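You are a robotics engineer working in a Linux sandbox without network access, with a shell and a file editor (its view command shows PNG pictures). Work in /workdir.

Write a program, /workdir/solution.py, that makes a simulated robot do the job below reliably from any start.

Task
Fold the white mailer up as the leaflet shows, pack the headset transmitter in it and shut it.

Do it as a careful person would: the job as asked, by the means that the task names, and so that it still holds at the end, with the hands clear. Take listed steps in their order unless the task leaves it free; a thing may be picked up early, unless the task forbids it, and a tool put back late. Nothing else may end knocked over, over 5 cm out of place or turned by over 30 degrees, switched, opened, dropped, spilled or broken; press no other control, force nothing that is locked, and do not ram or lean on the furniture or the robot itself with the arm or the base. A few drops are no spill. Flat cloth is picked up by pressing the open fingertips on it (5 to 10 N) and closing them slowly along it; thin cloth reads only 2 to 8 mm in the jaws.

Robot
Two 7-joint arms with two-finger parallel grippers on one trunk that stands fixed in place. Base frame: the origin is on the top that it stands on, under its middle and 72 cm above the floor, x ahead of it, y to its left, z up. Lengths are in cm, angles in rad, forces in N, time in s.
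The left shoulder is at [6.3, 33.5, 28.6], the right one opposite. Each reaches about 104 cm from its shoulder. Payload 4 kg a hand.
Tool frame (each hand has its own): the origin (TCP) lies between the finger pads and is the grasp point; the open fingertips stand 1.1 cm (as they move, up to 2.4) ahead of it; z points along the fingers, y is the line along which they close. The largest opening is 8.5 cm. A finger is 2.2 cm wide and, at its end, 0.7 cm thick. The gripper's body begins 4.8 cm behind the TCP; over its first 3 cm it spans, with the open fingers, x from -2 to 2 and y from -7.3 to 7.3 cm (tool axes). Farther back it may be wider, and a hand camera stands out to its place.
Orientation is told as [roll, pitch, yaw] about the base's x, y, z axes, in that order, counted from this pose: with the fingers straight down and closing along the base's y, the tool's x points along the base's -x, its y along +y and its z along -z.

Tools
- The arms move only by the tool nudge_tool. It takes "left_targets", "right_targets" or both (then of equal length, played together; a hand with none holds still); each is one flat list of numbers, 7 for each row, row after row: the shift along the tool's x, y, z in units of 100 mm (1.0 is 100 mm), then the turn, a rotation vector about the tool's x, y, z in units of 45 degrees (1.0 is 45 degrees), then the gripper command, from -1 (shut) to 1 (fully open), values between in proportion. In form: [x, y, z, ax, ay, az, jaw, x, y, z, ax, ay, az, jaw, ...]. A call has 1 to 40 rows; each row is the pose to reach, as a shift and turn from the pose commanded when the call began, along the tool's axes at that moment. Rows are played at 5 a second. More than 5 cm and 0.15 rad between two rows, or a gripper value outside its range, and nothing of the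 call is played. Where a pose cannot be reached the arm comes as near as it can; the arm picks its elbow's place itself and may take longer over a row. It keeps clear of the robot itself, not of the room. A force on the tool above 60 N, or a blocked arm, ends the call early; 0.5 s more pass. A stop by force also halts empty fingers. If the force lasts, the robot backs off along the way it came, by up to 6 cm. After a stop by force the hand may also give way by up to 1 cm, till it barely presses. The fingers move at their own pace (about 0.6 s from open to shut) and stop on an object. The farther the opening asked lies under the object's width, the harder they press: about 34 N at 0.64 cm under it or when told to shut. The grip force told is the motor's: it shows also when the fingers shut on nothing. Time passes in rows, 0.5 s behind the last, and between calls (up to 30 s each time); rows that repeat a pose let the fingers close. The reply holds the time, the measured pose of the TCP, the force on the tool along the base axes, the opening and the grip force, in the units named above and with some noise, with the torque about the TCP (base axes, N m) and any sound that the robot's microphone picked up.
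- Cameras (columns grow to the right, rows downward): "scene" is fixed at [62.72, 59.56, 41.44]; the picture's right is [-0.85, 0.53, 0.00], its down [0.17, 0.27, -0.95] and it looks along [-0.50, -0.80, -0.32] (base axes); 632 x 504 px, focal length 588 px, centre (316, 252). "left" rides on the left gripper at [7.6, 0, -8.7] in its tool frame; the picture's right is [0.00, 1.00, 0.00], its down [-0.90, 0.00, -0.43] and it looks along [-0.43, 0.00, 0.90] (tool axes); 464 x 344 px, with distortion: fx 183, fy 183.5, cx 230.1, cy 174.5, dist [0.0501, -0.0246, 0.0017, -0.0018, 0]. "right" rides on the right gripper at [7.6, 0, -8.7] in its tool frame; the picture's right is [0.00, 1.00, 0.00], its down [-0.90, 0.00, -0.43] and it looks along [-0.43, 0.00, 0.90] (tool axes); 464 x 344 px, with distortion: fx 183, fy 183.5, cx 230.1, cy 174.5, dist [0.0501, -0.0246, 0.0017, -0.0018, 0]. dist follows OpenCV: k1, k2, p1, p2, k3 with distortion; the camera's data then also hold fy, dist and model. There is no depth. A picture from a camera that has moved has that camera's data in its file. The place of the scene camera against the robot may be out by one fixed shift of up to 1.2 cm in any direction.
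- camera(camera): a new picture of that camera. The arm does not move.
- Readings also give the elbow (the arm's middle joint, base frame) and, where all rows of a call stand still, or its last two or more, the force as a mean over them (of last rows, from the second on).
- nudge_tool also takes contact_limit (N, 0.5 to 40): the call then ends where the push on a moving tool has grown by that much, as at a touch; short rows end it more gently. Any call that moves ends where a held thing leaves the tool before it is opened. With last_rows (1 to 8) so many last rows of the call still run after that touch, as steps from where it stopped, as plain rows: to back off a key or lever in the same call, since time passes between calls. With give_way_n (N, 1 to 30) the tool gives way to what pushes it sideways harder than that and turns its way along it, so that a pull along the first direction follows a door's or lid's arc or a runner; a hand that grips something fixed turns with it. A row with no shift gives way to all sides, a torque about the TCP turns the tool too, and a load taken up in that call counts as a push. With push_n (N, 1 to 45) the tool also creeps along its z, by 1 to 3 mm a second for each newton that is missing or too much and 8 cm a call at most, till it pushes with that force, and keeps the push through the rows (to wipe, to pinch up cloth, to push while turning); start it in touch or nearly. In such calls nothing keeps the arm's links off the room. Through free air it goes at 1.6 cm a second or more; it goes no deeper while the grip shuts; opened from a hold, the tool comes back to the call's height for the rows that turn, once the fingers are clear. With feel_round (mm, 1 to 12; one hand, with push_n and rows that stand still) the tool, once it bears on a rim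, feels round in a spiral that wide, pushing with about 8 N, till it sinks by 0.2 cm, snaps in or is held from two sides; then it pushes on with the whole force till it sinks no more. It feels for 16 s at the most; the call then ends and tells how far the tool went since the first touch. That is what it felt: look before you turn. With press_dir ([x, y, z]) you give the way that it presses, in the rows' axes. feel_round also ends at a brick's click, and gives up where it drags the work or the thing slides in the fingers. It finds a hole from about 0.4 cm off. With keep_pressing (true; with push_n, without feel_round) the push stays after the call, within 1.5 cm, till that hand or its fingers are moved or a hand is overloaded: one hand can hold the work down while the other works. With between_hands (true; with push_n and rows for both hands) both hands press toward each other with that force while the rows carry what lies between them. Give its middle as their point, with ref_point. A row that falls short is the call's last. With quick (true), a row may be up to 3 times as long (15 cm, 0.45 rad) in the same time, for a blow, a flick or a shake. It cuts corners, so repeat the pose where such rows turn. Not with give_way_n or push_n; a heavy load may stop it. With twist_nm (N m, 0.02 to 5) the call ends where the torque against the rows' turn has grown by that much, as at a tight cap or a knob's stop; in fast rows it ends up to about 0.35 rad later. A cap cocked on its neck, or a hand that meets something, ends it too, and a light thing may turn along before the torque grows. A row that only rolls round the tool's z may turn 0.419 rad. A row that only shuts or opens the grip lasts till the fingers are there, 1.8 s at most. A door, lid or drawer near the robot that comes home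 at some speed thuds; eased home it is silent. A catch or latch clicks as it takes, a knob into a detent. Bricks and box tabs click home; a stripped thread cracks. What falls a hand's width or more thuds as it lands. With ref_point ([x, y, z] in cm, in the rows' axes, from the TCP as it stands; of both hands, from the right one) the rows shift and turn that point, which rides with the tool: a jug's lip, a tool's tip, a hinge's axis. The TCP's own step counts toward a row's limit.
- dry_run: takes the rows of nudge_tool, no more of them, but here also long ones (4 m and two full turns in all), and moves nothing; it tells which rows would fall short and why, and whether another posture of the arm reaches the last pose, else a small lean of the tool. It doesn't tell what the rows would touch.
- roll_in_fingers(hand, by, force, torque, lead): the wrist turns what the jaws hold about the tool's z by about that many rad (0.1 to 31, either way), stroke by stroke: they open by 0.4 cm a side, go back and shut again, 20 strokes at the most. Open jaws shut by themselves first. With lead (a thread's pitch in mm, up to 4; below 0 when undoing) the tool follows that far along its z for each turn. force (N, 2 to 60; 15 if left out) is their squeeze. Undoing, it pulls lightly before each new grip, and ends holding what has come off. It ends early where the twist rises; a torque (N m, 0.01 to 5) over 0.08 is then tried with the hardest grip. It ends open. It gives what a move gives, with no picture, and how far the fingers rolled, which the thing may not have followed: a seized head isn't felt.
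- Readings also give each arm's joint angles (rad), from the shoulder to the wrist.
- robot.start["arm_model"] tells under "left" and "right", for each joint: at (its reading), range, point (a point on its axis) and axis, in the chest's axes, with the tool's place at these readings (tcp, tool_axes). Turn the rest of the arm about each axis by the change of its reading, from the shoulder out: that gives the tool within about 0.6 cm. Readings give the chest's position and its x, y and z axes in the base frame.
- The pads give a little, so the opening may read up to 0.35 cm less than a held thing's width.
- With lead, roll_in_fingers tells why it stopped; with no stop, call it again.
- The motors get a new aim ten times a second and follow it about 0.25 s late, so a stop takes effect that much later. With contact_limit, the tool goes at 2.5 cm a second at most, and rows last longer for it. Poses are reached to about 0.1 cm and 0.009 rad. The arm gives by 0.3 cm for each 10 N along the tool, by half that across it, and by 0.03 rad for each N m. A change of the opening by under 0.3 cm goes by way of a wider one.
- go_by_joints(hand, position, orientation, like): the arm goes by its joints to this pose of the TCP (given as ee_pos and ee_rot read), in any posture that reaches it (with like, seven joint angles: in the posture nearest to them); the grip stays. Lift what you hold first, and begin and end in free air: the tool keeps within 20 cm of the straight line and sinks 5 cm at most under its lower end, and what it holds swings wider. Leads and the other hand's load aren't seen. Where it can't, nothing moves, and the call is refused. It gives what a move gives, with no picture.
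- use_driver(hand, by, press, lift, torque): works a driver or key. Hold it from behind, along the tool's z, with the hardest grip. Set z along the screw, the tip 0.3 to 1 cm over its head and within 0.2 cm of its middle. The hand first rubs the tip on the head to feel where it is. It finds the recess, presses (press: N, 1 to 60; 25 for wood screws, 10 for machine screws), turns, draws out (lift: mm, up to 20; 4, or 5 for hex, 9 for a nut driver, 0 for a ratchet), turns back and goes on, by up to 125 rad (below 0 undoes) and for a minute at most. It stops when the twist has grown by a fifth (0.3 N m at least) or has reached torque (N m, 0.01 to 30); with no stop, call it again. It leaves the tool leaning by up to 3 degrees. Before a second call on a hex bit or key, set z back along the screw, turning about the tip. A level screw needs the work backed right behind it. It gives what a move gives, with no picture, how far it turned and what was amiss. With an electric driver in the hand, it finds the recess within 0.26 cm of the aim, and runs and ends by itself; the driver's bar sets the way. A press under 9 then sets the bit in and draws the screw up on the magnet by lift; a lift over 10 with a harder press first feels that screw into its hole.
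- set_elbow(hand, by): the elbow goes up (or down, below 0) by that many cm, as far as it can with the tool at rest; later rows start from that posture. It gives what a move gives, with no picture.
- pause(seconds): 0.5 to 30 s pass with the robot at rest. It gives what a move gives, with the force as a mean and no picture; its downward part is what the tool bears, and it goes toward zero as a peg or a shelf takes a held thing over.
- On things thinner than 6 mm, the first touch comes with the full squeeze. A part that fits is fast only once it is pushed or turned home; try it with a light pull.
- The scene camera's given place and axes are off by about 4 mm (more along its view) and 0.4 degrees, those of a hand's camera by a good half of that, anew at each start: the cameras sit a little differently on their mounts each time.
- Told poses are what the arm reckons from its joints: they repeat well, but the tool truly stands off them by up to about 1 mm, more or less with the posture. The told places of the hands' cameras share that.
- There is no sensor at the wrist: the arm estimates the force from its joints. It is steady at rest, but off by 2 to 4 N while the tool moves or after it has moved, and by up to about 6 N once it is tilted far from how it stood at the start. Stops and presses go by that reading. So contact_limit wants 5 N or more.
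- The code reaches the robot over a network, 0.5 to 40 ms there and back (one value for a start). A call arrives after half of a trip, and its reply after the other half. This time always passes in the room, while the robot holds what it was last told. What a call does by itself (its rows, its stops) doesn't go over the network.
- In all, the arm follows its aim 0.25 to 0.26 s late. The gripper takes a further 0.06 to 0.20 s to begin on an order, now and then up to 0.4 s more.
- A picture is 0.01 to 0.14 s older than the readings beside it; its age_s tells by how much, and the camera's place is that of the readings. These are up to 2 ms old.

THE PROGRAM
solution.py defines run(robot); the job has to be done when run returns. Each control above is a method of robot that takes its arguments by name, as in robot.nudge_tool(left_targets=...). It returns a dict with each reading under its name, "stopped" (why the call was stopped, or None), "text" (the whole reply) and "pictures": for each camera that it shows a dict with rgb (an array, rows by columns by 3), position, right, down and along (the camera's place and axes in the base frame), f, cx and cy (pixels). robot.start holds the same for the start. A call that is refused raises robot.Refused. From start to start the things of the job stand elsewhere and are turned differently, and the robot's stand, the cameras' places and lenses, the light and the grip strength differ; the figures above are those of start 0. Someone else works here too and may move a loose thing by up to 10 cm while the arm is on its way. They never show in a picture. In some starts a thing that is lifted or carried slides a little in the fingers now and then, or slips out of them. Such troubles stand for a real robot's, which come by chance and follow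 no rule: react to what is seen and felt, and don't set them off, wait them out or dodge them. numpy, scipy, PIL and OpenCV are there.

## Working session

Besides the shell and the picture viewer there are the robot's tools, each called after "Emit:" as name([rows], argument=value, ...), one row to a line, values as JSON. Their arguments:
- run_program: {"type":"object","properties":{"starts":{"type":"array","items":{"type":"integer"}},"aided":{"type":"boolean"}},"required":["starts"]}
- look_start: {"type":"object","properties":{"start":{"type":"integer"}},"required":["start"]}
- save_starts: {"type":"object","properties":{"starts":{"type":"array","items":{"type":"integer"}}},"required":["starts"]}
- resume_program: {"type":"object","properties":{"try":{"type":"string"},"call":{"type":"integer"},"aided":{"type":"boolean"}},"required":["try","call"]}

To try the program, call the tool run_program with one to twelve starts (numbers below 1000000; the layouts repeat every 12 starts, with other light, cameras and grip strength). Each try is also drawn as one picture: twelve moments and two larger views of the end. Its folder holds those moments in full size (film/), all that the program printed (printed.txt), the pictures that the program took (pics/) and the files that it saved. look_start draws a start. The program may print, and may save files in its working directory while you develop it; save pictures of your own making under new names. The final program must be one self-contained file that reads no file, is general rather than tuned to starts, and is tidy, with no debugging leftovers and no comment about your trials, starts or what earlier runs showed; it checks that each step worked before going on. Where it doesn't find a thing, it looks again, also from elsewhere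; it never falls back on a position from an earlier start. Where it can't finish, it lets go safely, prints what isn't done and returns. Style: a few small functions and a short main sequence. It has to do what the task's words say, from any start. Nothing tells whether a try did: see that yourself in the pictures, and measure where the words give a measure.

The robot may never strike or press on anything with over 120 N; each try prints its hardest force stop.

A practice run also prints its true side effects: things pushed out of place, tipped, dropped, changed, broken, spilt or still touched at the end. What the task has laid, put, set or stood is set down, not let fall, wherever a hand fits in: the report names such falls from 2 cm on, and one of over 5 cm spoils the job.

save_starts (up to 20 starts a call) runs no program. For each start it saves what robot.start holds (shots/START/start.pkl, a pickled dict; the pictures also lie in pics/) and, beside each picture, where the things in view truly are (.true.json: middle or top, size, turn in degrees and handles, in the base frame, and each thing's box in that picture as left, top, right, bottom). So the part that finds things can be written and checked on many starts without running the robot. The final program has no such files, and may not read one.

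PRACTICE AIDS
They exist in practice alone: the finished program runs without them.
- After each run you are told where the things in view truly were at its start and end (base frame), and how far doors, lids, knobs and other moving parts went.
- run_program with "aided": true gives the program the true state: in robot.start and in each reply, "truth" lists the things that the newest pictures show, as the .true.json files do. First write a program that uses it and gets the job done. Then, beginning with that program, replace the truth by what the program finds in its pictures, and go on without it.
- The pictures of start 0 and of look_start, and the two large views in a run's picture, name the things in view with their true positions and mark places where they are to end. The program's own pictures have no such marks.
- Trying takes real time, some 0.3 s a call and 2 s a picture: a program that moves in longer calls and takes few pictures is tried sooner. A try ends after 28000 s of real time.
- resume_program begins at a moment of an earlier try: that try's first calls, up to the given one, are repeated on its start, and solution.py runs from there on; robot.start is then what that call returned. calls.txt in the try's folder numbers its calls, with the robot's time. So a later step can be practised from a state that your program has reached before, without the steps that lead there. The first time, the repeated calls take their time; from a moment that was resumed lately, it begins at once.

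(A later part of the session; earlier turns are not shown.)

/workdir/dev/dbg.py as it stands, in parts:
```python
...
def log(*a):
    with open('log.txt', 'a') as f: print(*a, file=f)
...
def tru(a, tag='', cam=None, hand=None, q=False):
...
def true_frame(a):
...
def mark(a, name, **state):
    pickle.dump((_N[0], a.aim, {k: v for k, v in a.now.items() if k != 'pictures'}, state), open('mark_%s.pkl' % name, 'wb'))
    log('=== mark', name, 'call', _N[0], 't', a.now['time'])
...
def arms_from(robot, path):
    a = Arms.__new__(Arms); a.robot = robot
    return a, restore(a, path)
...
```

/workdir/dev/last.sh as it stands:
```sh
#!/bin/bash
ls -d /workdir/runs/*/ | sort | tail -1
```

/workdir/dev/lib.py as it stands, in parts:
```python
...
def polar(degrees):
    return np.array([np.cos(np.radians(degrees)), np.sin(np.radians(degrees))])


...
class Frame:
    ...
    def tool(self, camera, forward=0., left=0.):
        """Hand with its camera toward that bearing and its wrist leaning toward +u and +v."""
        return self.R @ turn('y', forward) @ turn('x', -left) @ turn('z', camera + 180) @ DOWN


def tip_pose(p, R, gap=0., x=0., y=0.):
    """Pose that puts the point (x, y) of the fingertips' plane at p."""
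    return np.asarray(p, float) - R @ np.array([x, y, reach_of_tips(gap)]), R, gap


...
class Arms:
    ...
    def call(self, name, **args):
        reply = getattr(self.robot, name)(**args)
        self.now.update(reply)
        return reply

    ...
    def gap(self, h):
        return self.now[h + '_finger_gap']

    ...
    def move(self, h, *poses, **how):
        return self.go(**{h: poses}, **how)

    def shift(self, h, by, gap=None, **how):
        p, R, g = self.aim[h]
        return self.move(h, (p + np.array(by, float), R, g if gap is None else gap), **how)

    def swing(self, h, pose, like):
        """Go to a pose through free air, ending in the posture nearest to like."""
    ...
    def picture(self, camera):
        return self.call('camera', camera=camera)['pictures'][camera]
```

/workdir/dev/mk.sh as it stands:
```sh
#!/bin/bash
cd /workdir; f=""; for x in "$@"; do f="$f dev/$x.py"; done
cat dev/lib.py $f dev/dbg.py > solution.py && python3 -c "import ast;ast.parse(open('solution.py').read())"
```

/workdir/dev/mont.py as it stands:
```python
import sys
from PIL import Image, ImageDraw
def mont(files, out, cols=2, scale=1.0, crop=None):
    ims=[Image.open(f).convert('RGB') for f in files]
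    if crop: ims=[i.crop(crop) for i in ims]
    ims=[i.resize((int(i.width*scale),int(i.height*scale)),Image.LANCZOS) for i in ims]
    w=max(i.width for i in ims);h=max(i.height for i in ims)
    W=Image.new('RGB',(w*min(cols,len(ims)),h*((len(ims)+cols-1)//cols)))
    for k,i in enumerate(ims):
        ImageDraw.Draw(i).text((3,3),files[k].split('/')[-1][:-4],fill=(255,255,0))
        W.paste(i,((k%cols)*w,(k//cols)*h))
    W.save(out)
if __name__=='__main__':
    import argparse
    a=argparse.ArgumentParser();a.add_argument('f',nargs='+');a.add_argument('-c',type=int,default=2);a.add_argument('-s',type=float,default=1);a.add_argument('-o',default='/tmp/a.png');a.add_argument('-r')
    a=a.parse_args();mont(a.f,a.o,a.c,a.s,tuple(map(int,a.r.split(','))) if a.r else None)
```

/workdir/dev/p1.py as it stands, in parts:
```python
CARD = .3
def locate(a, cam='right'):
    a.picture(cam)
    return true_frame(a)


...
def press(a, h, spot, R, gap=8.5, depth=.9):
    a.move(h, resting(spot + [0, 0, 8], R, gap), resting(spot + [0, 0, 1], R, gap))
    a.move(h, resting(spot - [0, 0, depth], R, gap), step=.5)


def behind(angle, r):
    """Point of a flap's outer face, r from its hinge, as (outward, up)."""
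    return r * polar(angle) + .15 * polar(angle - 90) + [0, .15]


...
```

Emit:
resume_program(try="016_start0", call=80, aided=true)

```text
start 0: the program ran to its end; ended at 222 s after 32 calls; force stops 0; side effects: mailer right inner is still touched; picture: runs/019_start0/film.png
truly, at the start (base frame, cm): white mailer middle [21.2, -1.5, 0.2], turned 98.0 degrees; headset transmitter middle [23.2, -35.9, 1.2], turned 133.0 degrees; white mailer inside top [20.9, -1.5, 0.3], turned 98.0 degrees; white mailer left front ear middle [30.3, -10.6, 0.2], turned to -0.0 degrees (shut 90.0, open 0.0); white mailer front wall middle [28.9, -0.4, 0.2], turned to 0.0 degrees (shut 90.0, open 0.0); white mailer left inner wall middle [23.6, -17.9, 0.2], turned to 0.0 degrees (shut 90.0, open 0.0); white mailer right front ear middle [27.4, 9.8, 0.2], turned to -0.0 degrees (shut 90.0, open 0.0); white mailer left wall top middle [23.2, -15.1, 0.2], turned to 0.0 degrees (shut 90.0, open 0.0)
truly, at the end (base frame, cm): white mailer middle [29.1, 10.6, 0.2], turned 92.0 degrees; headset transmitter middle [23.2, -35.9, 1.2], turned 133.0 degrees; white mailer inside top [28.7, 10.5, 0.3], turned 92.0 degrees; white mailer right inner wall middle [28.6, 27.2, 0.1], turned to 0.7 degrees (shut 90.0, open 0.0); white mailer right wall top middle [28.7, 24.3, 0.1], turned to -0.6 degrees (shut 90.0, open 0.0); white mailer front wall middle [34.7, 10.7, 2.6], turned to 82.1 degrees (shut 90.0, open 0.0); white mailer right outer wall middle [28.8, 21.5, 0.2], turned to -0.0 degrees (shut 90.0, open 0.0); white mailer left front ear middle [35.0, 0.5, 2.5], turned to -0.8 degrees (shut 90.0, open 0.0); white mailer right back ear middle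 [23.1, 20.7, 2.5], turned to -0.7 degrees (shut 90.0, open 0.0); white mailer right front ear middle [34.4, 21.0, 2.5], turned to -0.8 degrees (shut 90.0, open 0.0); white mailer left outer wall middle [29.4, -0.3, 0.2], turned to 0.0 degrees (shut 90.0, open 0.0); white mailer right lid wing middle [22.0, 19.4, 10.3], turned to 0.4 degrees (shut 90.0, open 0.0); white mailer left wall top middle [29.5, -3.2, 0.2], turned to 0.0 degrees (shut 90.0, open 0.0); white mailer back wall middle [23.4, 10.4, 2.7], turned to 81.1 degrees (shut 90.0, open 0.0); white mailer left inner wall middle [29.5, -6.1, 0.2], turned to -0.0 degrees (shut 90.0, open 0.0); white mailer left back ear middle [23.7, 0.1, 2.5], turned to -0.7 degrees (shut 90.0, open 0.0)
truly, parts that move: white mailer left front ear turns from 90 (shut) to 0 (open) degrees: -0 at the start, -0.8 to -0 on the way, -0.8 at the end; white mailer front wall turns from 90 (shut) to 0 (open) degrees: 0 at the start, 0 to 134.9 on the way, 82.1 at the end; white mailer left inner wall turns from 90 (shut) to 0 (open) degrees: 0 at the start, 0 to 0 on the way, -0 at the end; white mailer right front ear turns from 90 (shut) to 0 (open) degrees: -0 at the start, -0.8 to -0 on the way, -0.8 at the end; white mailer left wall top turns from 90 (shut) to 0 (open) degrees: 0 at the start, 0 to 0 on the way, 0 at the end; white mailer right inner wall turns from 90 (shut) to 0 (open) degrees: 0.7 at the start, 0.7 to 0.7 on the way, 0.7 at the end; white mailer right wall top turns from 90 (shut) to 0 (open) degrees: -0.6 at the start, -0.6 to -0.4 on the way, -0.6 at the end; white mailer right outer wall turns from 90 (shut) to 0 (open) degrees: -0 at the start, -0 to 0.1 on the way, -0 at the end
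```

```bash
cd /workdir; cat $(dev/last.sh)log.txt
```

```text
[84]   | BW=82 FW=82 LFE=-1 M=[29.2,10.6,0.2]/92.0/0 RBE=-1 RFE=-1 RIW=1 RWT=-1 T=[23.2,-35.9,1.2]/133.0
start [81.5, 82.1] [-0.01  0.04  0.03] [ 0. -0. -0.] 144.6
out 78 [81.4, 78.9] [0.01 0.01 0.03] [-0. -0.  0.] 146.1
  released [81.4, 78.9] [ 0.05 -0.   -0.03] [0. 1. 1.] 147.7
out 74 [81.4, 74.6] [ 0.03 -0.02 -0.  ] [-0. -1.  1.] 149.0
  released [81.4, 74.6] [ 0.02 -0.02  0.05] [ 0. -0.  0.] 150.5
out 74 [81.4, 74.6] [ 0.03 -0.    0.02] [-1. -0. -0.] 151.8
  released [81.4, 74.6] [-0.   -0.01 -0.03] [ 1. -1. -1.] 161.9
out 70 [81.4, 70.7] [ 0.04 -0.08  0.  ] [-1. -2.  1.] 163.4
  released [81.4, 70.7] [-0.01 -0.02  0.04] [-1. -1.  0.] 165.2
out 64 [81.4, 65.3] [-0.02 -0.03 -0.03] [-2. -2.  0.] 166.9
  released [81.4, 66.0] [0.07 0.02 0.07] [ 1. -1.  1.] 168.8
out 56 [81.4, 57.6] [-0.02 -0.01  0.02] [-2.  0.  1.] 170.8
  released [81.4, 66.0] [ 0.06 -0.    0.06] [-1. -2.  1.] 172.9
later [81.4, 66.0] [ 0.06 -0.01  0.05] [-2. -2.  0.] 183.4
in 94 [81.4, 93.3] [ 0.02 -0.01 -0.  ] [-1. -0.  0.] 187.9
  released [81.4, 82.1] [0.02 0.02 0.03] [0. 0. 1.] 189.7
in 94 [81.4, 92.6] [ 0.06 -0.    0.1 ] [ 2. -1. -2.] 191.4
  released [81.4, 82.1] [-0.03 -0.04  0.04] [0. 0. 0.] 208.7
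in 110 [81.4, 108.6] [ 0.04 -0.03  0.03] [ 3. -1. -1.] 210.6
  released [81.4, 82.1] [-0.04 -0.04  0.04] [ 1. -1.  0.] 212.6
in 125 [81.3, 122.2] [ 0.04 -0.02  0.07] [ 2. -2. -0.] 214.7
  released [81.3, 82.1] [-0.02 -0.03  0.03] [-1. -0. -1.] 217.0
in 140 [81.1, 134.9] [0.16 0.01 0.13] [4. 1. 4.] 219.3
  released [81.1, 82.1] [ 0.05 -0.01  0.03] [ 1. -0.  0.] 221.9
```

```bash
cd /workdir
cat > dev/p2.py <<'EOF'


HAND_OF = {1: 'left', -1: 'right'}


def fold_ear(a, box, side, end):
    """Sweep a fingertip round the ear's crease, far past square, so that it springs back to about square."""
    h = HAND_OF[side]
    R = box.tool(0, 5, 15 * side) if end > 0 else box.tool(0, 35, 28 * side)
    def at(angle, z=1.7):
        out, inward = np.interp(angle, (50, 100), (4.2, 3.3)) * polar(angle) + 1.15 * polar(angle - 90)
        return tip_pose(box(end * (5.5 - inward), side * (8 + out), z), R)
    def place(u, v, z):
        return tip_pose(box(u, side * v, z), R)
    if end > 0:
        a.move(h, place(9, 12, 10), place(8.5, 12, 2))
    else:
        a.move(h, place(-3, 18, 9), place(-9, 17, 2), place(-9.3, 12.4, 1.7))
    tru(a, 'at ear', 'scene', h, True)
    for angles in ((0, 20), (40, 60), (80, 100), (120, 135), (150,), (170 if end > 0 else 158,)):
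        a.move(h, *map(at, angles), step=1.2)
        tru(a, 'ear %d' % angles[-1], None, h)
    a.call('pause', seconds=4)
    a.move(h, at(140), at(110), at(80), at(50), step=1.5)
    tru(a, 'released', 'scene', h)
    if end > 0:
        a.move(h, place(8.5, 11, 3), place(8.8, 6.5, 3.5), step=1.5)
        a.move(h, place(6.5, 6.5, 3.5), step=1., still=1)
        tru(a, 'wall in', None, h)
        a.move(h, place(8.8, 6.5, 3.5), place(8.8, 12, 5))
    else:
        a.move(h, place(-9, 13, 3), place(-12, 13, 8), place(-12, 9.6, 9.5), step=1.5)
        a.move(h, place(-7.2, 9.6, 9.5), step=1., still=1)
        tru(a, 'wall in', None, h)
        a.move(h, place(-11, 10, 9.5), place(-11, 16, 9.5), place(-2, 16, 10))
    tru(a, 'left', 'scene', h)


def raise_side(a, box, side):
    """Lift the side wall from below by its overhanging front edge, which leaves it half raised."""
    h, R = HAND_OF[side], box.tool(0, 45)
    def at(angle):
        v, z = behind(angle, 4.)
        return tip_pose(box(3.9, side * (9.4 + v), z - 1.4), R, x=-1.1)
    a.move(h, tip_pose(box(8, side * 13.4, 5), R, x=-1.1), tip_pose(box(6.5, side * 13.4, -2), R, x=-1.1), at(-10))
    tru(a, 'under', 'scene', h, True)
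    for angles in ((0, 15), (30, 45), (60, 75), (86,)):
        a.move(h, *map(at, angles), step=1.)
        tru(a, 'side %d' % angles[-1], None, h)
    a.picture('scene')
    a.call('pause', seconds=3)
    a.move(h, at(70), at(50), at(35), step=1.5)
    a.shift(h, (4, 0, 2))
    tru(a, 'released', 'scene', h)


def roll_side(a, box, side):
    """Push the inner wall over with the inner finger, then pinch it to the outer wall."""
    h = HAND_OF[side]
    def at(v, z, gap=5., lean=0.):
        return tip_pose(box(0, side * v, z), box.tool(0, 12, lean * side), gap, y=side * gap / 2)
    p, R, g = at(19.5, 7., 5, 15)
    a.move(h, (p + box.R @ [8, 0, 1], R, g), (p, R, g))
    tru(a, 'outside', 'scene', h, True)
    for way in ((16, 7.4, 5, 15), (13.2, 8.6, 5, 12), (9.4, 9, 5, 6), (7.6, 8.8), (6.25, 8.15), (5.5, 7), (5.2, 5.85), (5.2, 4.25, 4.), (6.1, 3, 2.8), (6.9, 2.5, 1.8), (7.95, 2.3, 0), (7.95, 1.9, 0)):
        a.move(h, at(*way), step=.8, still=1)
        tru(a, 'roll %s' % (way,), 'scene' if way[0] in (9.4, 5.2, 7.95) else None, h)
    log('gap', a.gap(h))
EOF
cat > dev/x2.py <<'EOF'

def run(robot):
    a, _ = arms_from(robot, '/workdir/runs/016_start0/mark_back.pkl')
    a.shift('left', (0, 0, 3)); 
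    box = true_frame(a)
    press(a, 'left', box(0, 3., CARD), box.tool(0, 15, 40), 0., 1.3)
    tru(a, 'holder', 'scene', 'left', True)
    a.shift('right', (0, -20, 3))
    a.swing('right', tip_pose(box(-3, -18, 14), box.tool(0, 35, -28)), [.3, .3, .3, 2, 0, 1, -1.])
    box = locate(a)
    fold_ear(a, box, -1, -1)
    fold_ear(a, box, -1, 1)
    mark(a, 'ears')
    box = locate(a)
    raise_side(a, box, -1)
    mark(a, 'raised')
    roll_side(a, box, -1)
    mark(a, 'rolled')
EOF
dev/mk.sh p1 p2 x2
```

```text
(no output)
```

Emit:
resume_program(try="016_start0", call=80, aided=true)

```text
start 0: the program ran to its end; ended at 221 s after 69 calls; force stops 3, the hardest at 69 N; side effects: mailer is still touched; mailer left inner is still touched; picture: runs/020_start0/film.png
truly, at the start (base frame, cm): white mailer middle [21.2, -1.5, 0.2], turned 98.0 degrees; headset transmitter middle [23.2, -35.9, 1.2], turned 133.0 degrees; white mailer inside top [20.9, -1.5, 0.3], turned 98.0 degrees; white mailer left front ear middle [30.3, -10.6, 0.2], turned to -0.0 degrees (shut 90.0, open 0.0); white mailer front wall middle [28.9, -0.4, 0.2], turned to 0.0 degrees (shut 90.0, open 0.0); white mailer left inner wall middle [23.6, -17.9, 0.2], turned to 0.0 degrees (shut 90.0, open 0.0); white mailer right front ear middle [27.4, 9.8, 0.2], turned to -0.0 degrees (shut 90.0, open 0.0); white mailer left wall top middle [23.2, -15.1, 0.2], turned to 0.0 degrees (shut 90.0, open 0.0)
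truly, at the end (base frame, cm): white mailer middle [28.4, 10.7, 0.2], turned 84.0 degrees; headset transmitter middle [23.2, -35.9, 1.2], turned 133.0 degrees; white mailer inside top [28.0, 10.8, 0.3], turned 84.0 degrees; white mailer left wall top middle [27.6, 2.8, 5.3], turned to 79.6 degrees (shut 90.0, open 0.0); white mailer left inner wall middle [27.9, 5.6, 5.6], turned to 6.3 degrees (shut 90.0, open 0.0); white mailer left outer wall middle [27.6, 2.4, 2.7], turned to 89.6 degrees (shut 90.0, open 0.0); white mailer left front ear middle [31.3, 3.0, 3.0], turned to 105.0 degrees (shut 90.0, open 0.0); white mailer back wall middle [22.9, 11.3, 2.7], turned to 82.5 degrees (shut 90.0, open 0.0); white mailer left back ear middle [24.4, 3.1, 2.8], turned to 90.1 degrees (shut 90.0, open 0.0); white mailer front wall middle [34.2, 10.2, 2.6], turned to 78.6 degrees (shut 90.0, open 0.0); white mailer left lid wing middle [21.5, 2.4, 10.4], turned to 14.6 degrees (shut 90.0, open 0.0); white mailer right outer wall middle [29.5, 21.6, 0.2], turned to 0.7 degrees (shut 90.0, open 0.0); white mailer right back ear middle [23.9, 21.5, 2.5], turned to -0.7 degrees (shut 90.0, open 0.0); white mailer right front ear middle [35.2, 20.4, 2.5], turned to -0.6 degrees (shut 90.0, open 0.0); white mailer right wall top middle [29.8, 24.5, 0.2], turned to -0.5 degrees (shut 90.0, open 0.0); white mailer lid middle [22.0, 11.4, 10.3], turned to 0.9 degrees (shut 90.0, open 0.0)
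truly, parts that move: white mailer left front ear turns from 90 (shut) to 0 (open) degrees: -0 at the start, -0.7 to 172 on the way, 105 at the end; white mailer front wall turns from 90 (shut) to 0 (open) degrees: 0 at the start, 0 to 86.9 on the way, 78.6 at the end; white mailer left inner wall turns from 90 (shut) to 0 (open) degrees: 0 at the start, 0 to 16.4 on the way, 6.3 at the end; white mailer right front ear turns from 90 (shut) to 0 (open) degrees: -0 at the start, -0.7 to -0 on the way, -0.6 at the end; white mailer left wall top turns from 90 (shut) to 0 (open) degrees: 0 at the start, 0 to 93.7 on the way, 79.6 at the end; white mailer right inner wall turns from 90 (shut) to 0 (open) degrees: 0.7 at the start, 0.5 to 0.7 on the way, 0.5 at the end; white mailer right wall top turns from 90 (shut) to 0 (open) degrees: -0.6 at the start, -0.6 to -0.5 on the way, -0.5 at the end; white mailer right outer wall turns from 90 (shut) to 0 (open) degrees: -0 at the start, -0 to 1 on the way, 0.7 at the end
```

```bash
cd /workdir; cat $(dev/last.sh)log.txt
```

```text
[84] holder l lag[-0.08  0.03  0.92] F[ 1.  3. 26.] q[-0.6   1.04 -0.73  2.39 -0.57  0.15  0.53] gap 0.0 | BW=81 FW=82 LBE=-1 LFE=-1 M=[29.2,10.6,0.2]/92.0/0 RBE=-1 RFE=-1 RWT=-1 T=[23.2,-35.9,1.2]/133.0
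[89] at ear r lag[-0.05  0.01 -0.05] F[-2. -1. -2.] q[ 0.08  0.93 -0.53  2.15 -0.58  0.52 -0.04] gap 0.0 | 
[90] ear 20 r lag[-0.03 -0.05  0.  ] F[-3. -0. -1.] | BW=94 LBE=26
[91] ear 60 r lag[0.01 0.03 0.03] F[-3. -1. -2.] | BW=93 LBE=60
[92] ear 100 r lag[-0.04  0.01  0.04] F[-1. -3. -1.] | BW=90 LBE=93
[93] ear 135 r lag[0.01 0.06 0.  ] F[-1. -2. -2.] | BW=84 LBE=130
[94] ear 150 r lag[-0.   -0.02  0.  ] F[-0. -2. -3.] | BW=79 LBE=143
[95] ear 158 r lag[ 0.02 -0.01  0.02] F[ 1. -1. -2.] | BW=76 LBE=149
[98] released r lag[-0.02 -0.    0.01] F[-1.  0. -0.] | BW=75 LBE=86 M=[29.2,10.5,0.2]/92.0/0
[100] wall in r lag[-0.12 -0.1   0.03] F[-3. -3. -1.] | BW=90 LLW=36 M=[28.4,10.7,0.2]/85.0/0 ROW=1 lid=1
[102] left r lag[ 0.   -0.02 -0.01] F[-2. -1. -2.] | BW=82 LLW=15
[104] at ear r lag[-0.04 -0.01 -0.04] F[ 0. -1. -2.] q[ 0.39  0.71 -0.28  1.92 -0.2   0.47 -0.4 ] gap 0.0 | 
[105] ear 20 r lag[-0.04 -0.01  0.07] F[-1. -1. -1.] | 
[106] ear 60 r lag[-0.04 -0.03 -0.01] F[-0. -3. -1.] | FW=85 LFE=41
[107] ear 100 r lag[-0.08 -0.05  0.04] F[-2. -4.  0.] | FW=82 LFE=125
[108] ear 135 r lag[-0.04 -0.02  0.01] F[-2. -2. -0.] | FW=72 LFE=164
[109] ear 150 r lag[-0.07 -0.02  0.08] F[-3. -3. -1.] | FW=66 LFE=172
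[110] ear 170 r lag[-0.2  -0.13  0.08] F[-4. -4.  0.] | FW=41
[113] released r lag[-0.08 -0.    0.04] F[-1. -2. -1.] | FW=62 LFE=101 M=[28.4,10.6,0.2]/85.0/0
[115] wall in r lag[-0.05 -0.03  0.02] F[-2.  0. -2.] | FW=72
[117] left r lag[-0.05  0.01  0.06] F[ 1. -2. -2.] | M=[28.5,10.6,0.2]/85.0/0
=== mark ears call 117 t 187.0
[120] under r lag[ 0.68 -0.04  0.01] F[11.  0. -1.] q[ 0.38  1.16 -0.23  1.35 -0.22  1.29 -0.5 ] gap 0.0 | 
[121] side 15 r lag[ 0.69 -0.12 -0.21] F[13.  0. -4.] | LOW=2
[122] side 45 r lag[ 0.14 -0.22 -0.11] F[ 2. -3. -3.] | BW=81 LOW=32 M=[28.3,10.6,0.2]/84.0/0
[123] side 75 r lag[ 0.16 -0.29 -0.08] F[ 4. -4. -2.] | LOW=68
[124] side 86 r lag[ 0.18 -0.25 -0.02] F[ 4. -4. -1.] | LBE=88 LOW=85
[129] released r lag[-0.05 -0.03  0.01] F[-0.  1. -0.] | LBE=86 LOW=46 RWT=0
=== mark raised call 129 t 199.8
[131] outside r lag[-0.02 -0.06  0.06] F[-1. -2. -1.] q[ 0.14  0.47 -0.39  2.32 -0.39  0.44 -0.24] gap 5.04 | 
[132] roll (16, 7.4, 5, 15) r lag[-0.01 -0.05  0.1 ] F[-0. -4.  1.] | LOW=48
[133] roll (13.2, 8.6, 5, 12) r lag[-0.   -0.07  0.16] F[ 0. -4.  2.] | LIW=4 LOW=56 LWT=5
[135] roll (9.4, 9, 5, 6) r lag[-0.08  0.03  0.16] F[-1. -2.  4.] | LIW=7 LOW=70 LWT=7
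[136] roll (7.6, 8.8) r lag[-0.11  0.04  0.16] F[-2. -0.  5.] | LBE=87 LIW=8 LOW=79 LWT=9 M=[28.4,10.6,0.2]/84.0/0
[137] roll (6.25, 8.15) r lag[-0.16  0.08  0.25] F[-3. -1.  6.] | LBE=88 LIW=12 LOW=81 LWT=13
[138] roll (5.5, 7) r lag[-0.12  0.09  0.21] F[-2. -1.  3.] | LBE=86 LIW=16 LOW=71 LWT=38
[140] roll (5.2, 5.85) r lag[ 0.02 -0.05  0.07] F[ 1. -2.  2.] | LIW=15 LOW=64 LWT=84
[142] roll (5.2, 4.25, 4.0) r lag[-0.    0.11  1.24] F[-0. -3. 26.] | FW=73 LBE=88 LFE=111 LIW=7 LOW=70 LWT=94 M=[28.4,10.6,0.1]/84.0/0
   ! stop stopped in row 3 (right hand): the held thing left the tool; the commanded pose is now the measured one
[144] roll (6.1, 3, 2.8) r lag[0.07 0.8  2.06] F[-6.  1. 46.] | BW=86 FW=87 LBE=115 LFE=150 LIW=5 LOW=92 LWT=89 M=[28.4,10.6,0.2]/84.0/0
   ! stop stopped in row 2 (right hand): the force on the tool passed its limit at 62 N (the readings are from after the stop); the commanded pose is now the me
[145] roll (6.9, 2.5, 1.8) r lag[0. 0. 0.] F[-0.  0.  6.] | BW=83 FW=81 LBE=91 LFE=120 LIW=6 LOW=88 LWT=87
   ! stop stopped in row 6 (right hand): the force on the tool passed its limit at 69 N (the readings are from after the stop); the commanded pose is now the me
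[147] roll (7.95, 2.3, 0) r lag[0. 0. 0.] F[-1. -2.  7.] | FW=79 LFE=109 LIW=4 LOW=90 LWT=81 M=[28.4,10.7,0.2]/84.0/0
   ! stop stopped in row 5 (right hand): the force on the tool passed its limit at 68 N (the readings are from after the stop); the commanded pose is now the me
[149] roll (7.95, 1.9, 0) r lag[0. 0. 0.] F[-3. -2.  7.] | BW=82 LBE=90 LFE=105 LIW=6 LWT=80
gap 0.0
=== mark rolled call 149 t 220.7
```

```bash
cd /workdir; R=runs/020_start0; ls $R/pics | grep png | tr '\n' ' '; python3 dev/mont.py $(ls $R/pics/*scene.png | tail -6 | head -4) -c 2 -s 1.6 -r 130,200,480,470
```

```text
100_scene.png 104_scene.png 108_right.png 110_scene.png 120_scene.png 124_scene.png 126_scene.png 136_scene.png 140_scene.png 141_right.png 143_scene.png 148_scene.png 152_scene.png 154_scene.png 158_scene.png 163_scene.png 165_scene.png 170_scene.png 172_scene.png 
```

View /tmp/a.png

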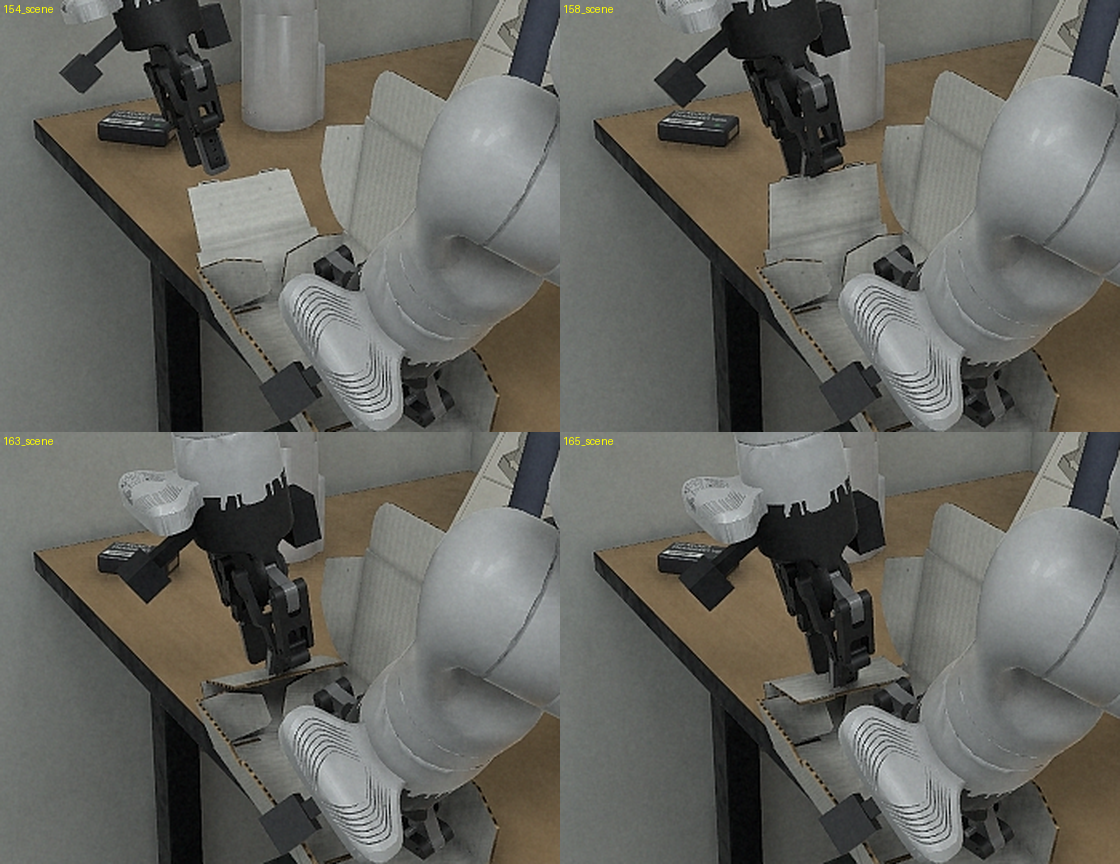

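```bash
cd /workdir; cat dev/lib.py; cat dev/dbg.py; cat dev/mk.sh
```

```text
import re
import numpy as np, cv2
from scipy.spatial.transform import Rotation as Rot

DOWN = np.diag([-1., 1., -1.])
HANDS = ('left', 'right')


class Trouble(Exception):
    pass


def turn(axis, degrees):
    return Rot.from_euler(axis, degrees, degrees=True).as_matrix()


def polar(degrees):
    return np.array([np.cos(np.radians(degrees)), np.sin(np.radians(degrees))])


def reach_of_tips(gap):
    """How far the fingertips stand ahead of the TCP at this opening."""
    return np.sqrt(5.75 ** 2 - (gap / 2 - 0.57) ** 2) - 3.32


class Frame:
    """The mailer's frame: u toward its front wall, v along it, z up from the table."""

    def __init__(self, x, y, yaw):
        self.x, self.y, self.yaw = x, y, yaw
        self.R = turn('z', yaw)

    def __call__(self, *p):
        return np.array([self.x, self.y, 0.]) + self.R @ np.array(p, float)

    def tool(self, camera, forward=0., left=0.):
        """Hand with its camera toward that bearing and its wrist leaning toward +u and +v."""
        return self.R @ turn('y', forward) @ turn('x', -left) @ turn('z', camera + 180) @ DOWN


def tip_pose(p, R, gap=0., x=0., y=0.):
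    """Pose that puts the point (x, y) of the fingertips' plane at p."""
    return np.asarray(p, float) - R @ np.array([x, y, reach_of_tips(gap)]), R, gap


def resting(p, R, gap=0.):
    """Pose that puts the lowest edge or corner of the fingertips at p."""
    x, y = -np.sign(R[2, :2].round(3))
    return tip_pose(p, R, gap, 1.1 * x, (.7 + gap / 2) * y)


class Arms:
    def __init__(self, robot):
        self.robot, self.now = robot, dict(robot.start)
        self.aim = {h: (*self.pose(h), min(self.gap(h), 8.5)) for h in HANDS}

    def call(self, name, **args):
        reply = getattr(self.robot, name)(**args)
        self.now.update(reply)
        return reply

    def pose(self, h):
        return np.array(self.now[h + '_ee_pos'], float), Rot.from_euler('xyz', self.now[h + '_ee_rot']).as_matrix() @ DOWN

    def gap(self, h):
        return self.now[h + '_finger_gap']

    def force(self, h):
        return np.array(self.now[h + '_contact_force'])

    def lag(self, h):
        return self.pose(h)[0] - self.aim[h][0]

    def _path(self, h, poses, step, rate):
        (p, R, g), out = self.aim[h], []
        for q, Q, gap in poses:
            spin = Rot.from_matrix(R.T @ Q).as_rotvec()
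            n = max(1, int(np.ceil(max(np.linalg.norm(q - p) / step, np.linalg.norm(spin) / rate) - 1e-6)))
            out += [(p + (q - p) * k / n, R @ Rot.from_rotvec(spin * k / n).as_matrix(), gap) for k in range(1, n + 1)]
            p, R, g = q, Q, gap
        return out

    def _rows(self, h, path):
        p, R, _ = self.aim[h]
        return [float(v) for q, Q, gap in path
                for v in (*R.T @ (q - p) / 10, *Rot.from_matrix(R.T @ Q).as_rotvec() * 4 / np.pi, gap / 4.25 - 1)]

    def go(self, step=3., rate=.14, still=0, carrying=False, **ways):
        """Move the named hands through their poses; False if the move was cut short."""
        extra = {k: ways.pop(k) for k in list(ways) if k not in HANDS}
        paths = {h: self._path(h, poses, step, rate) for h, poses in ways.items()}
        n = max(map(len, paths.values())) + still
        paths = {h: path + path[-1:] * (n - len(path)) for h, path in paths.items()}
        done = 0
        while done < n:
            part = {h: path[done:done + 40] for h, path in paths.items()}
            reply = self.call('nudge_tool', **{h + '_targets': self._rows(h, p) for h, p in part.items()}, **extra)
            why = str(reply['stopped'] or '')
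            for h, p in part.items():
                self.aim[h] = (*self.pose(h), p[-1][2]) if why else p[-1]
            if 'left the tool' in why and not carrying:
                done += int(re.search(r'row (\d+)', why).group(1)) - 1
            elif why or 'out of reach' in reply['text']:
                return False
            else:
                done += 40
        return True

    def move(self, h, *poses, **how):
        return self.go(**{h: poses}, **how)

    def shift(self, h, by, gap=None, **how):
        p, R, g = self.aim[h]
        return self.move(h, (p + np.array(by, float), R, g if gap is None else gap), **how)

    def swing(self, h, pose, like):
        """Go to a pose through free air, ending in the posture nearest to like."""
        p, R, gap = pose
        self.call('go_by_joints', hand=h, position=p.tolist(), like=list(like),
                  orientation=Rot.from_matrix(R @ DOWN).as_euler('xyz').tolist())
        self.aim[h] = (p, R, self.aim[h][2])
        if abs(gap - self.aim[h][2]) > .1:
            self.move(h, pose, still=2)

    def picture(self, camera):
        return self.call('camera', camera=camera)['pictures'][camera]


# ---------------- development only ----------------
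import pickle, os, json
np.set_printoptions(precision=2, suppress=True, linewidth=200)
_PREV = {}; _N = [0]
def log(*a):
    with open('log.txt', 'a') as f: print(*a, file=f)
_call0 = Arms.call
def _call(self, name, **args):
    _N[0] += 1
    try: r = _call0(self, name, **args)
    except self.robot.Refused as e:
        log('   ! refused', name, str(e)[:250]); raise
    if r.get('stopped'): log('   ! stop', str(r['stopped'])[:150])
    for l in r['text'].split('\n'):
        if 'out of reach' in l or 'sound' in l or 'hear' in l or 'click' in l: log('   !', l[:220])
    return r
Arms.call = _call
def things(a): return {t['name'].replace('white mailer', '').strip(): t for t in a.now.get('truth') or []}
def tru(a, tag='', cam=None, hand=None, q=False):
    if cam: a.picture(cam)
    out = []
    for n, t in things(a).items():
        if 'now' in t: out.append('%s=%.0f' % (''.join(w[0] for w in n.split()).upper() if ' ' in n else n, t['now']))
        elif n == '': out.append('M=%s/%s/%s' % (str(t['centre']).replace(' ', ''), t['yaw'], t['tilt']))
        elif 'trans' in n: out.append('T=%s/%s' % (str(t['centre']).replace(' ', ''), t['yaw']))
    new = []
    for o in sorted(out):
        o = o.replace('=-0', '=0'); k = o.split('=')[0]
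        if _PREV.get(k, k + '=0') != o: new.append(o)
        _PREV[k] = o
    s = ''
    if hand:
        s = '%s lag%s F%s' % (hand[0], a.lag(hand), a.force(hand).round(0))
        if q: s += ' q%s gap %s' % (np.array(a.now[hand + '_joint angles']), a.gap(hand))
    log('[%d]' % _N[0], tag, s, '|', ' '.join(new))
PIV = {'': (0, 0), 'front wall': (5.25, 0), 'back wall': (-5.25, 0), 'left outer wall': (0, -8.3), 'right outer wall': (0, 8.3)}
def true_frame(a):
    T = things(a); A = []; B = []
    for n, p in PIV.items():
        if n in T: A.append(p); B.append(T[n].get('pivot', T[n]['centre'])[:2])
    yaws = []
    for n, t in T.items():
        if n in ('front wall', 'back wall', 'lid'):
            ax = np.array(t['axis']) * (1 if n != 'front wall' else -1); yaws.append(np.degrees(np.arctan2(-ax[0], ax[1])))
        if n in ('left outer wall', 'right outer wall'):
            ax = np.array(t['axis']) * (1 if n[0] == 'r' else -1); yaws.append(np.degrees(np.arctan2(ax[1], ax[0])))
    if '' in T: yaws.append((T['']['yaw'] + 90) % 360 - 180)
    yaw = float(np.mean(yaws)); c = np.mean(np.array(B) - np.array(A) @ turn('z', yaw)[:2, :2].T, 0)
    return Frame(c[0], c[1], yaw)
def mark(a, name, **state):
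    pickle.dump((_N[0], a.aim, {k: v for k, v in a.now.items() if k != 'pictures'}, state), open('mark_%s.pkl' % name, 'wb'))
    log('=== mark', name, 'call', _N[0], 't', a.now['time'])
def restore(a, path):
    _N[0], a.aim, now, state = pickle.load(open(path, 'rb'))
    a.now = {**now, **a.robot.start}
    return state
def arms_from(robot, path):
    a = Arms.__new__(Arms); a.robot = robot
    return a, restore(a, path)
def ang(a, n): return things(a).get(n, {}).get('now', np.nan)
def chain(a, names, lens):
    t = 0; p = np.array([0, .15])
    for n, l in zip(names, lens):
        t += ang(a, n); p = p + l * polar(t)
    return p
def tipof(a, h, F, x=0., y=0.):
    p, R = a.pose(h); g = a.aim[h][2]
    return F.R.T @ (p + R @ np.array([x, y, reach_of_tips(g)]) - F(0, 0, 0))
def see(a, cams=('scene',)):
    for c in cams: a.picture(c)
#!/bin/bash
cd /workdir; f=""; for x in "$@"; do f="$f dev/$x.py"; done
cat dev/lib.py $f dev/dbg.py > solution.py && python3 -c "import ast;ast.parse(open('solution.py').read())"
```

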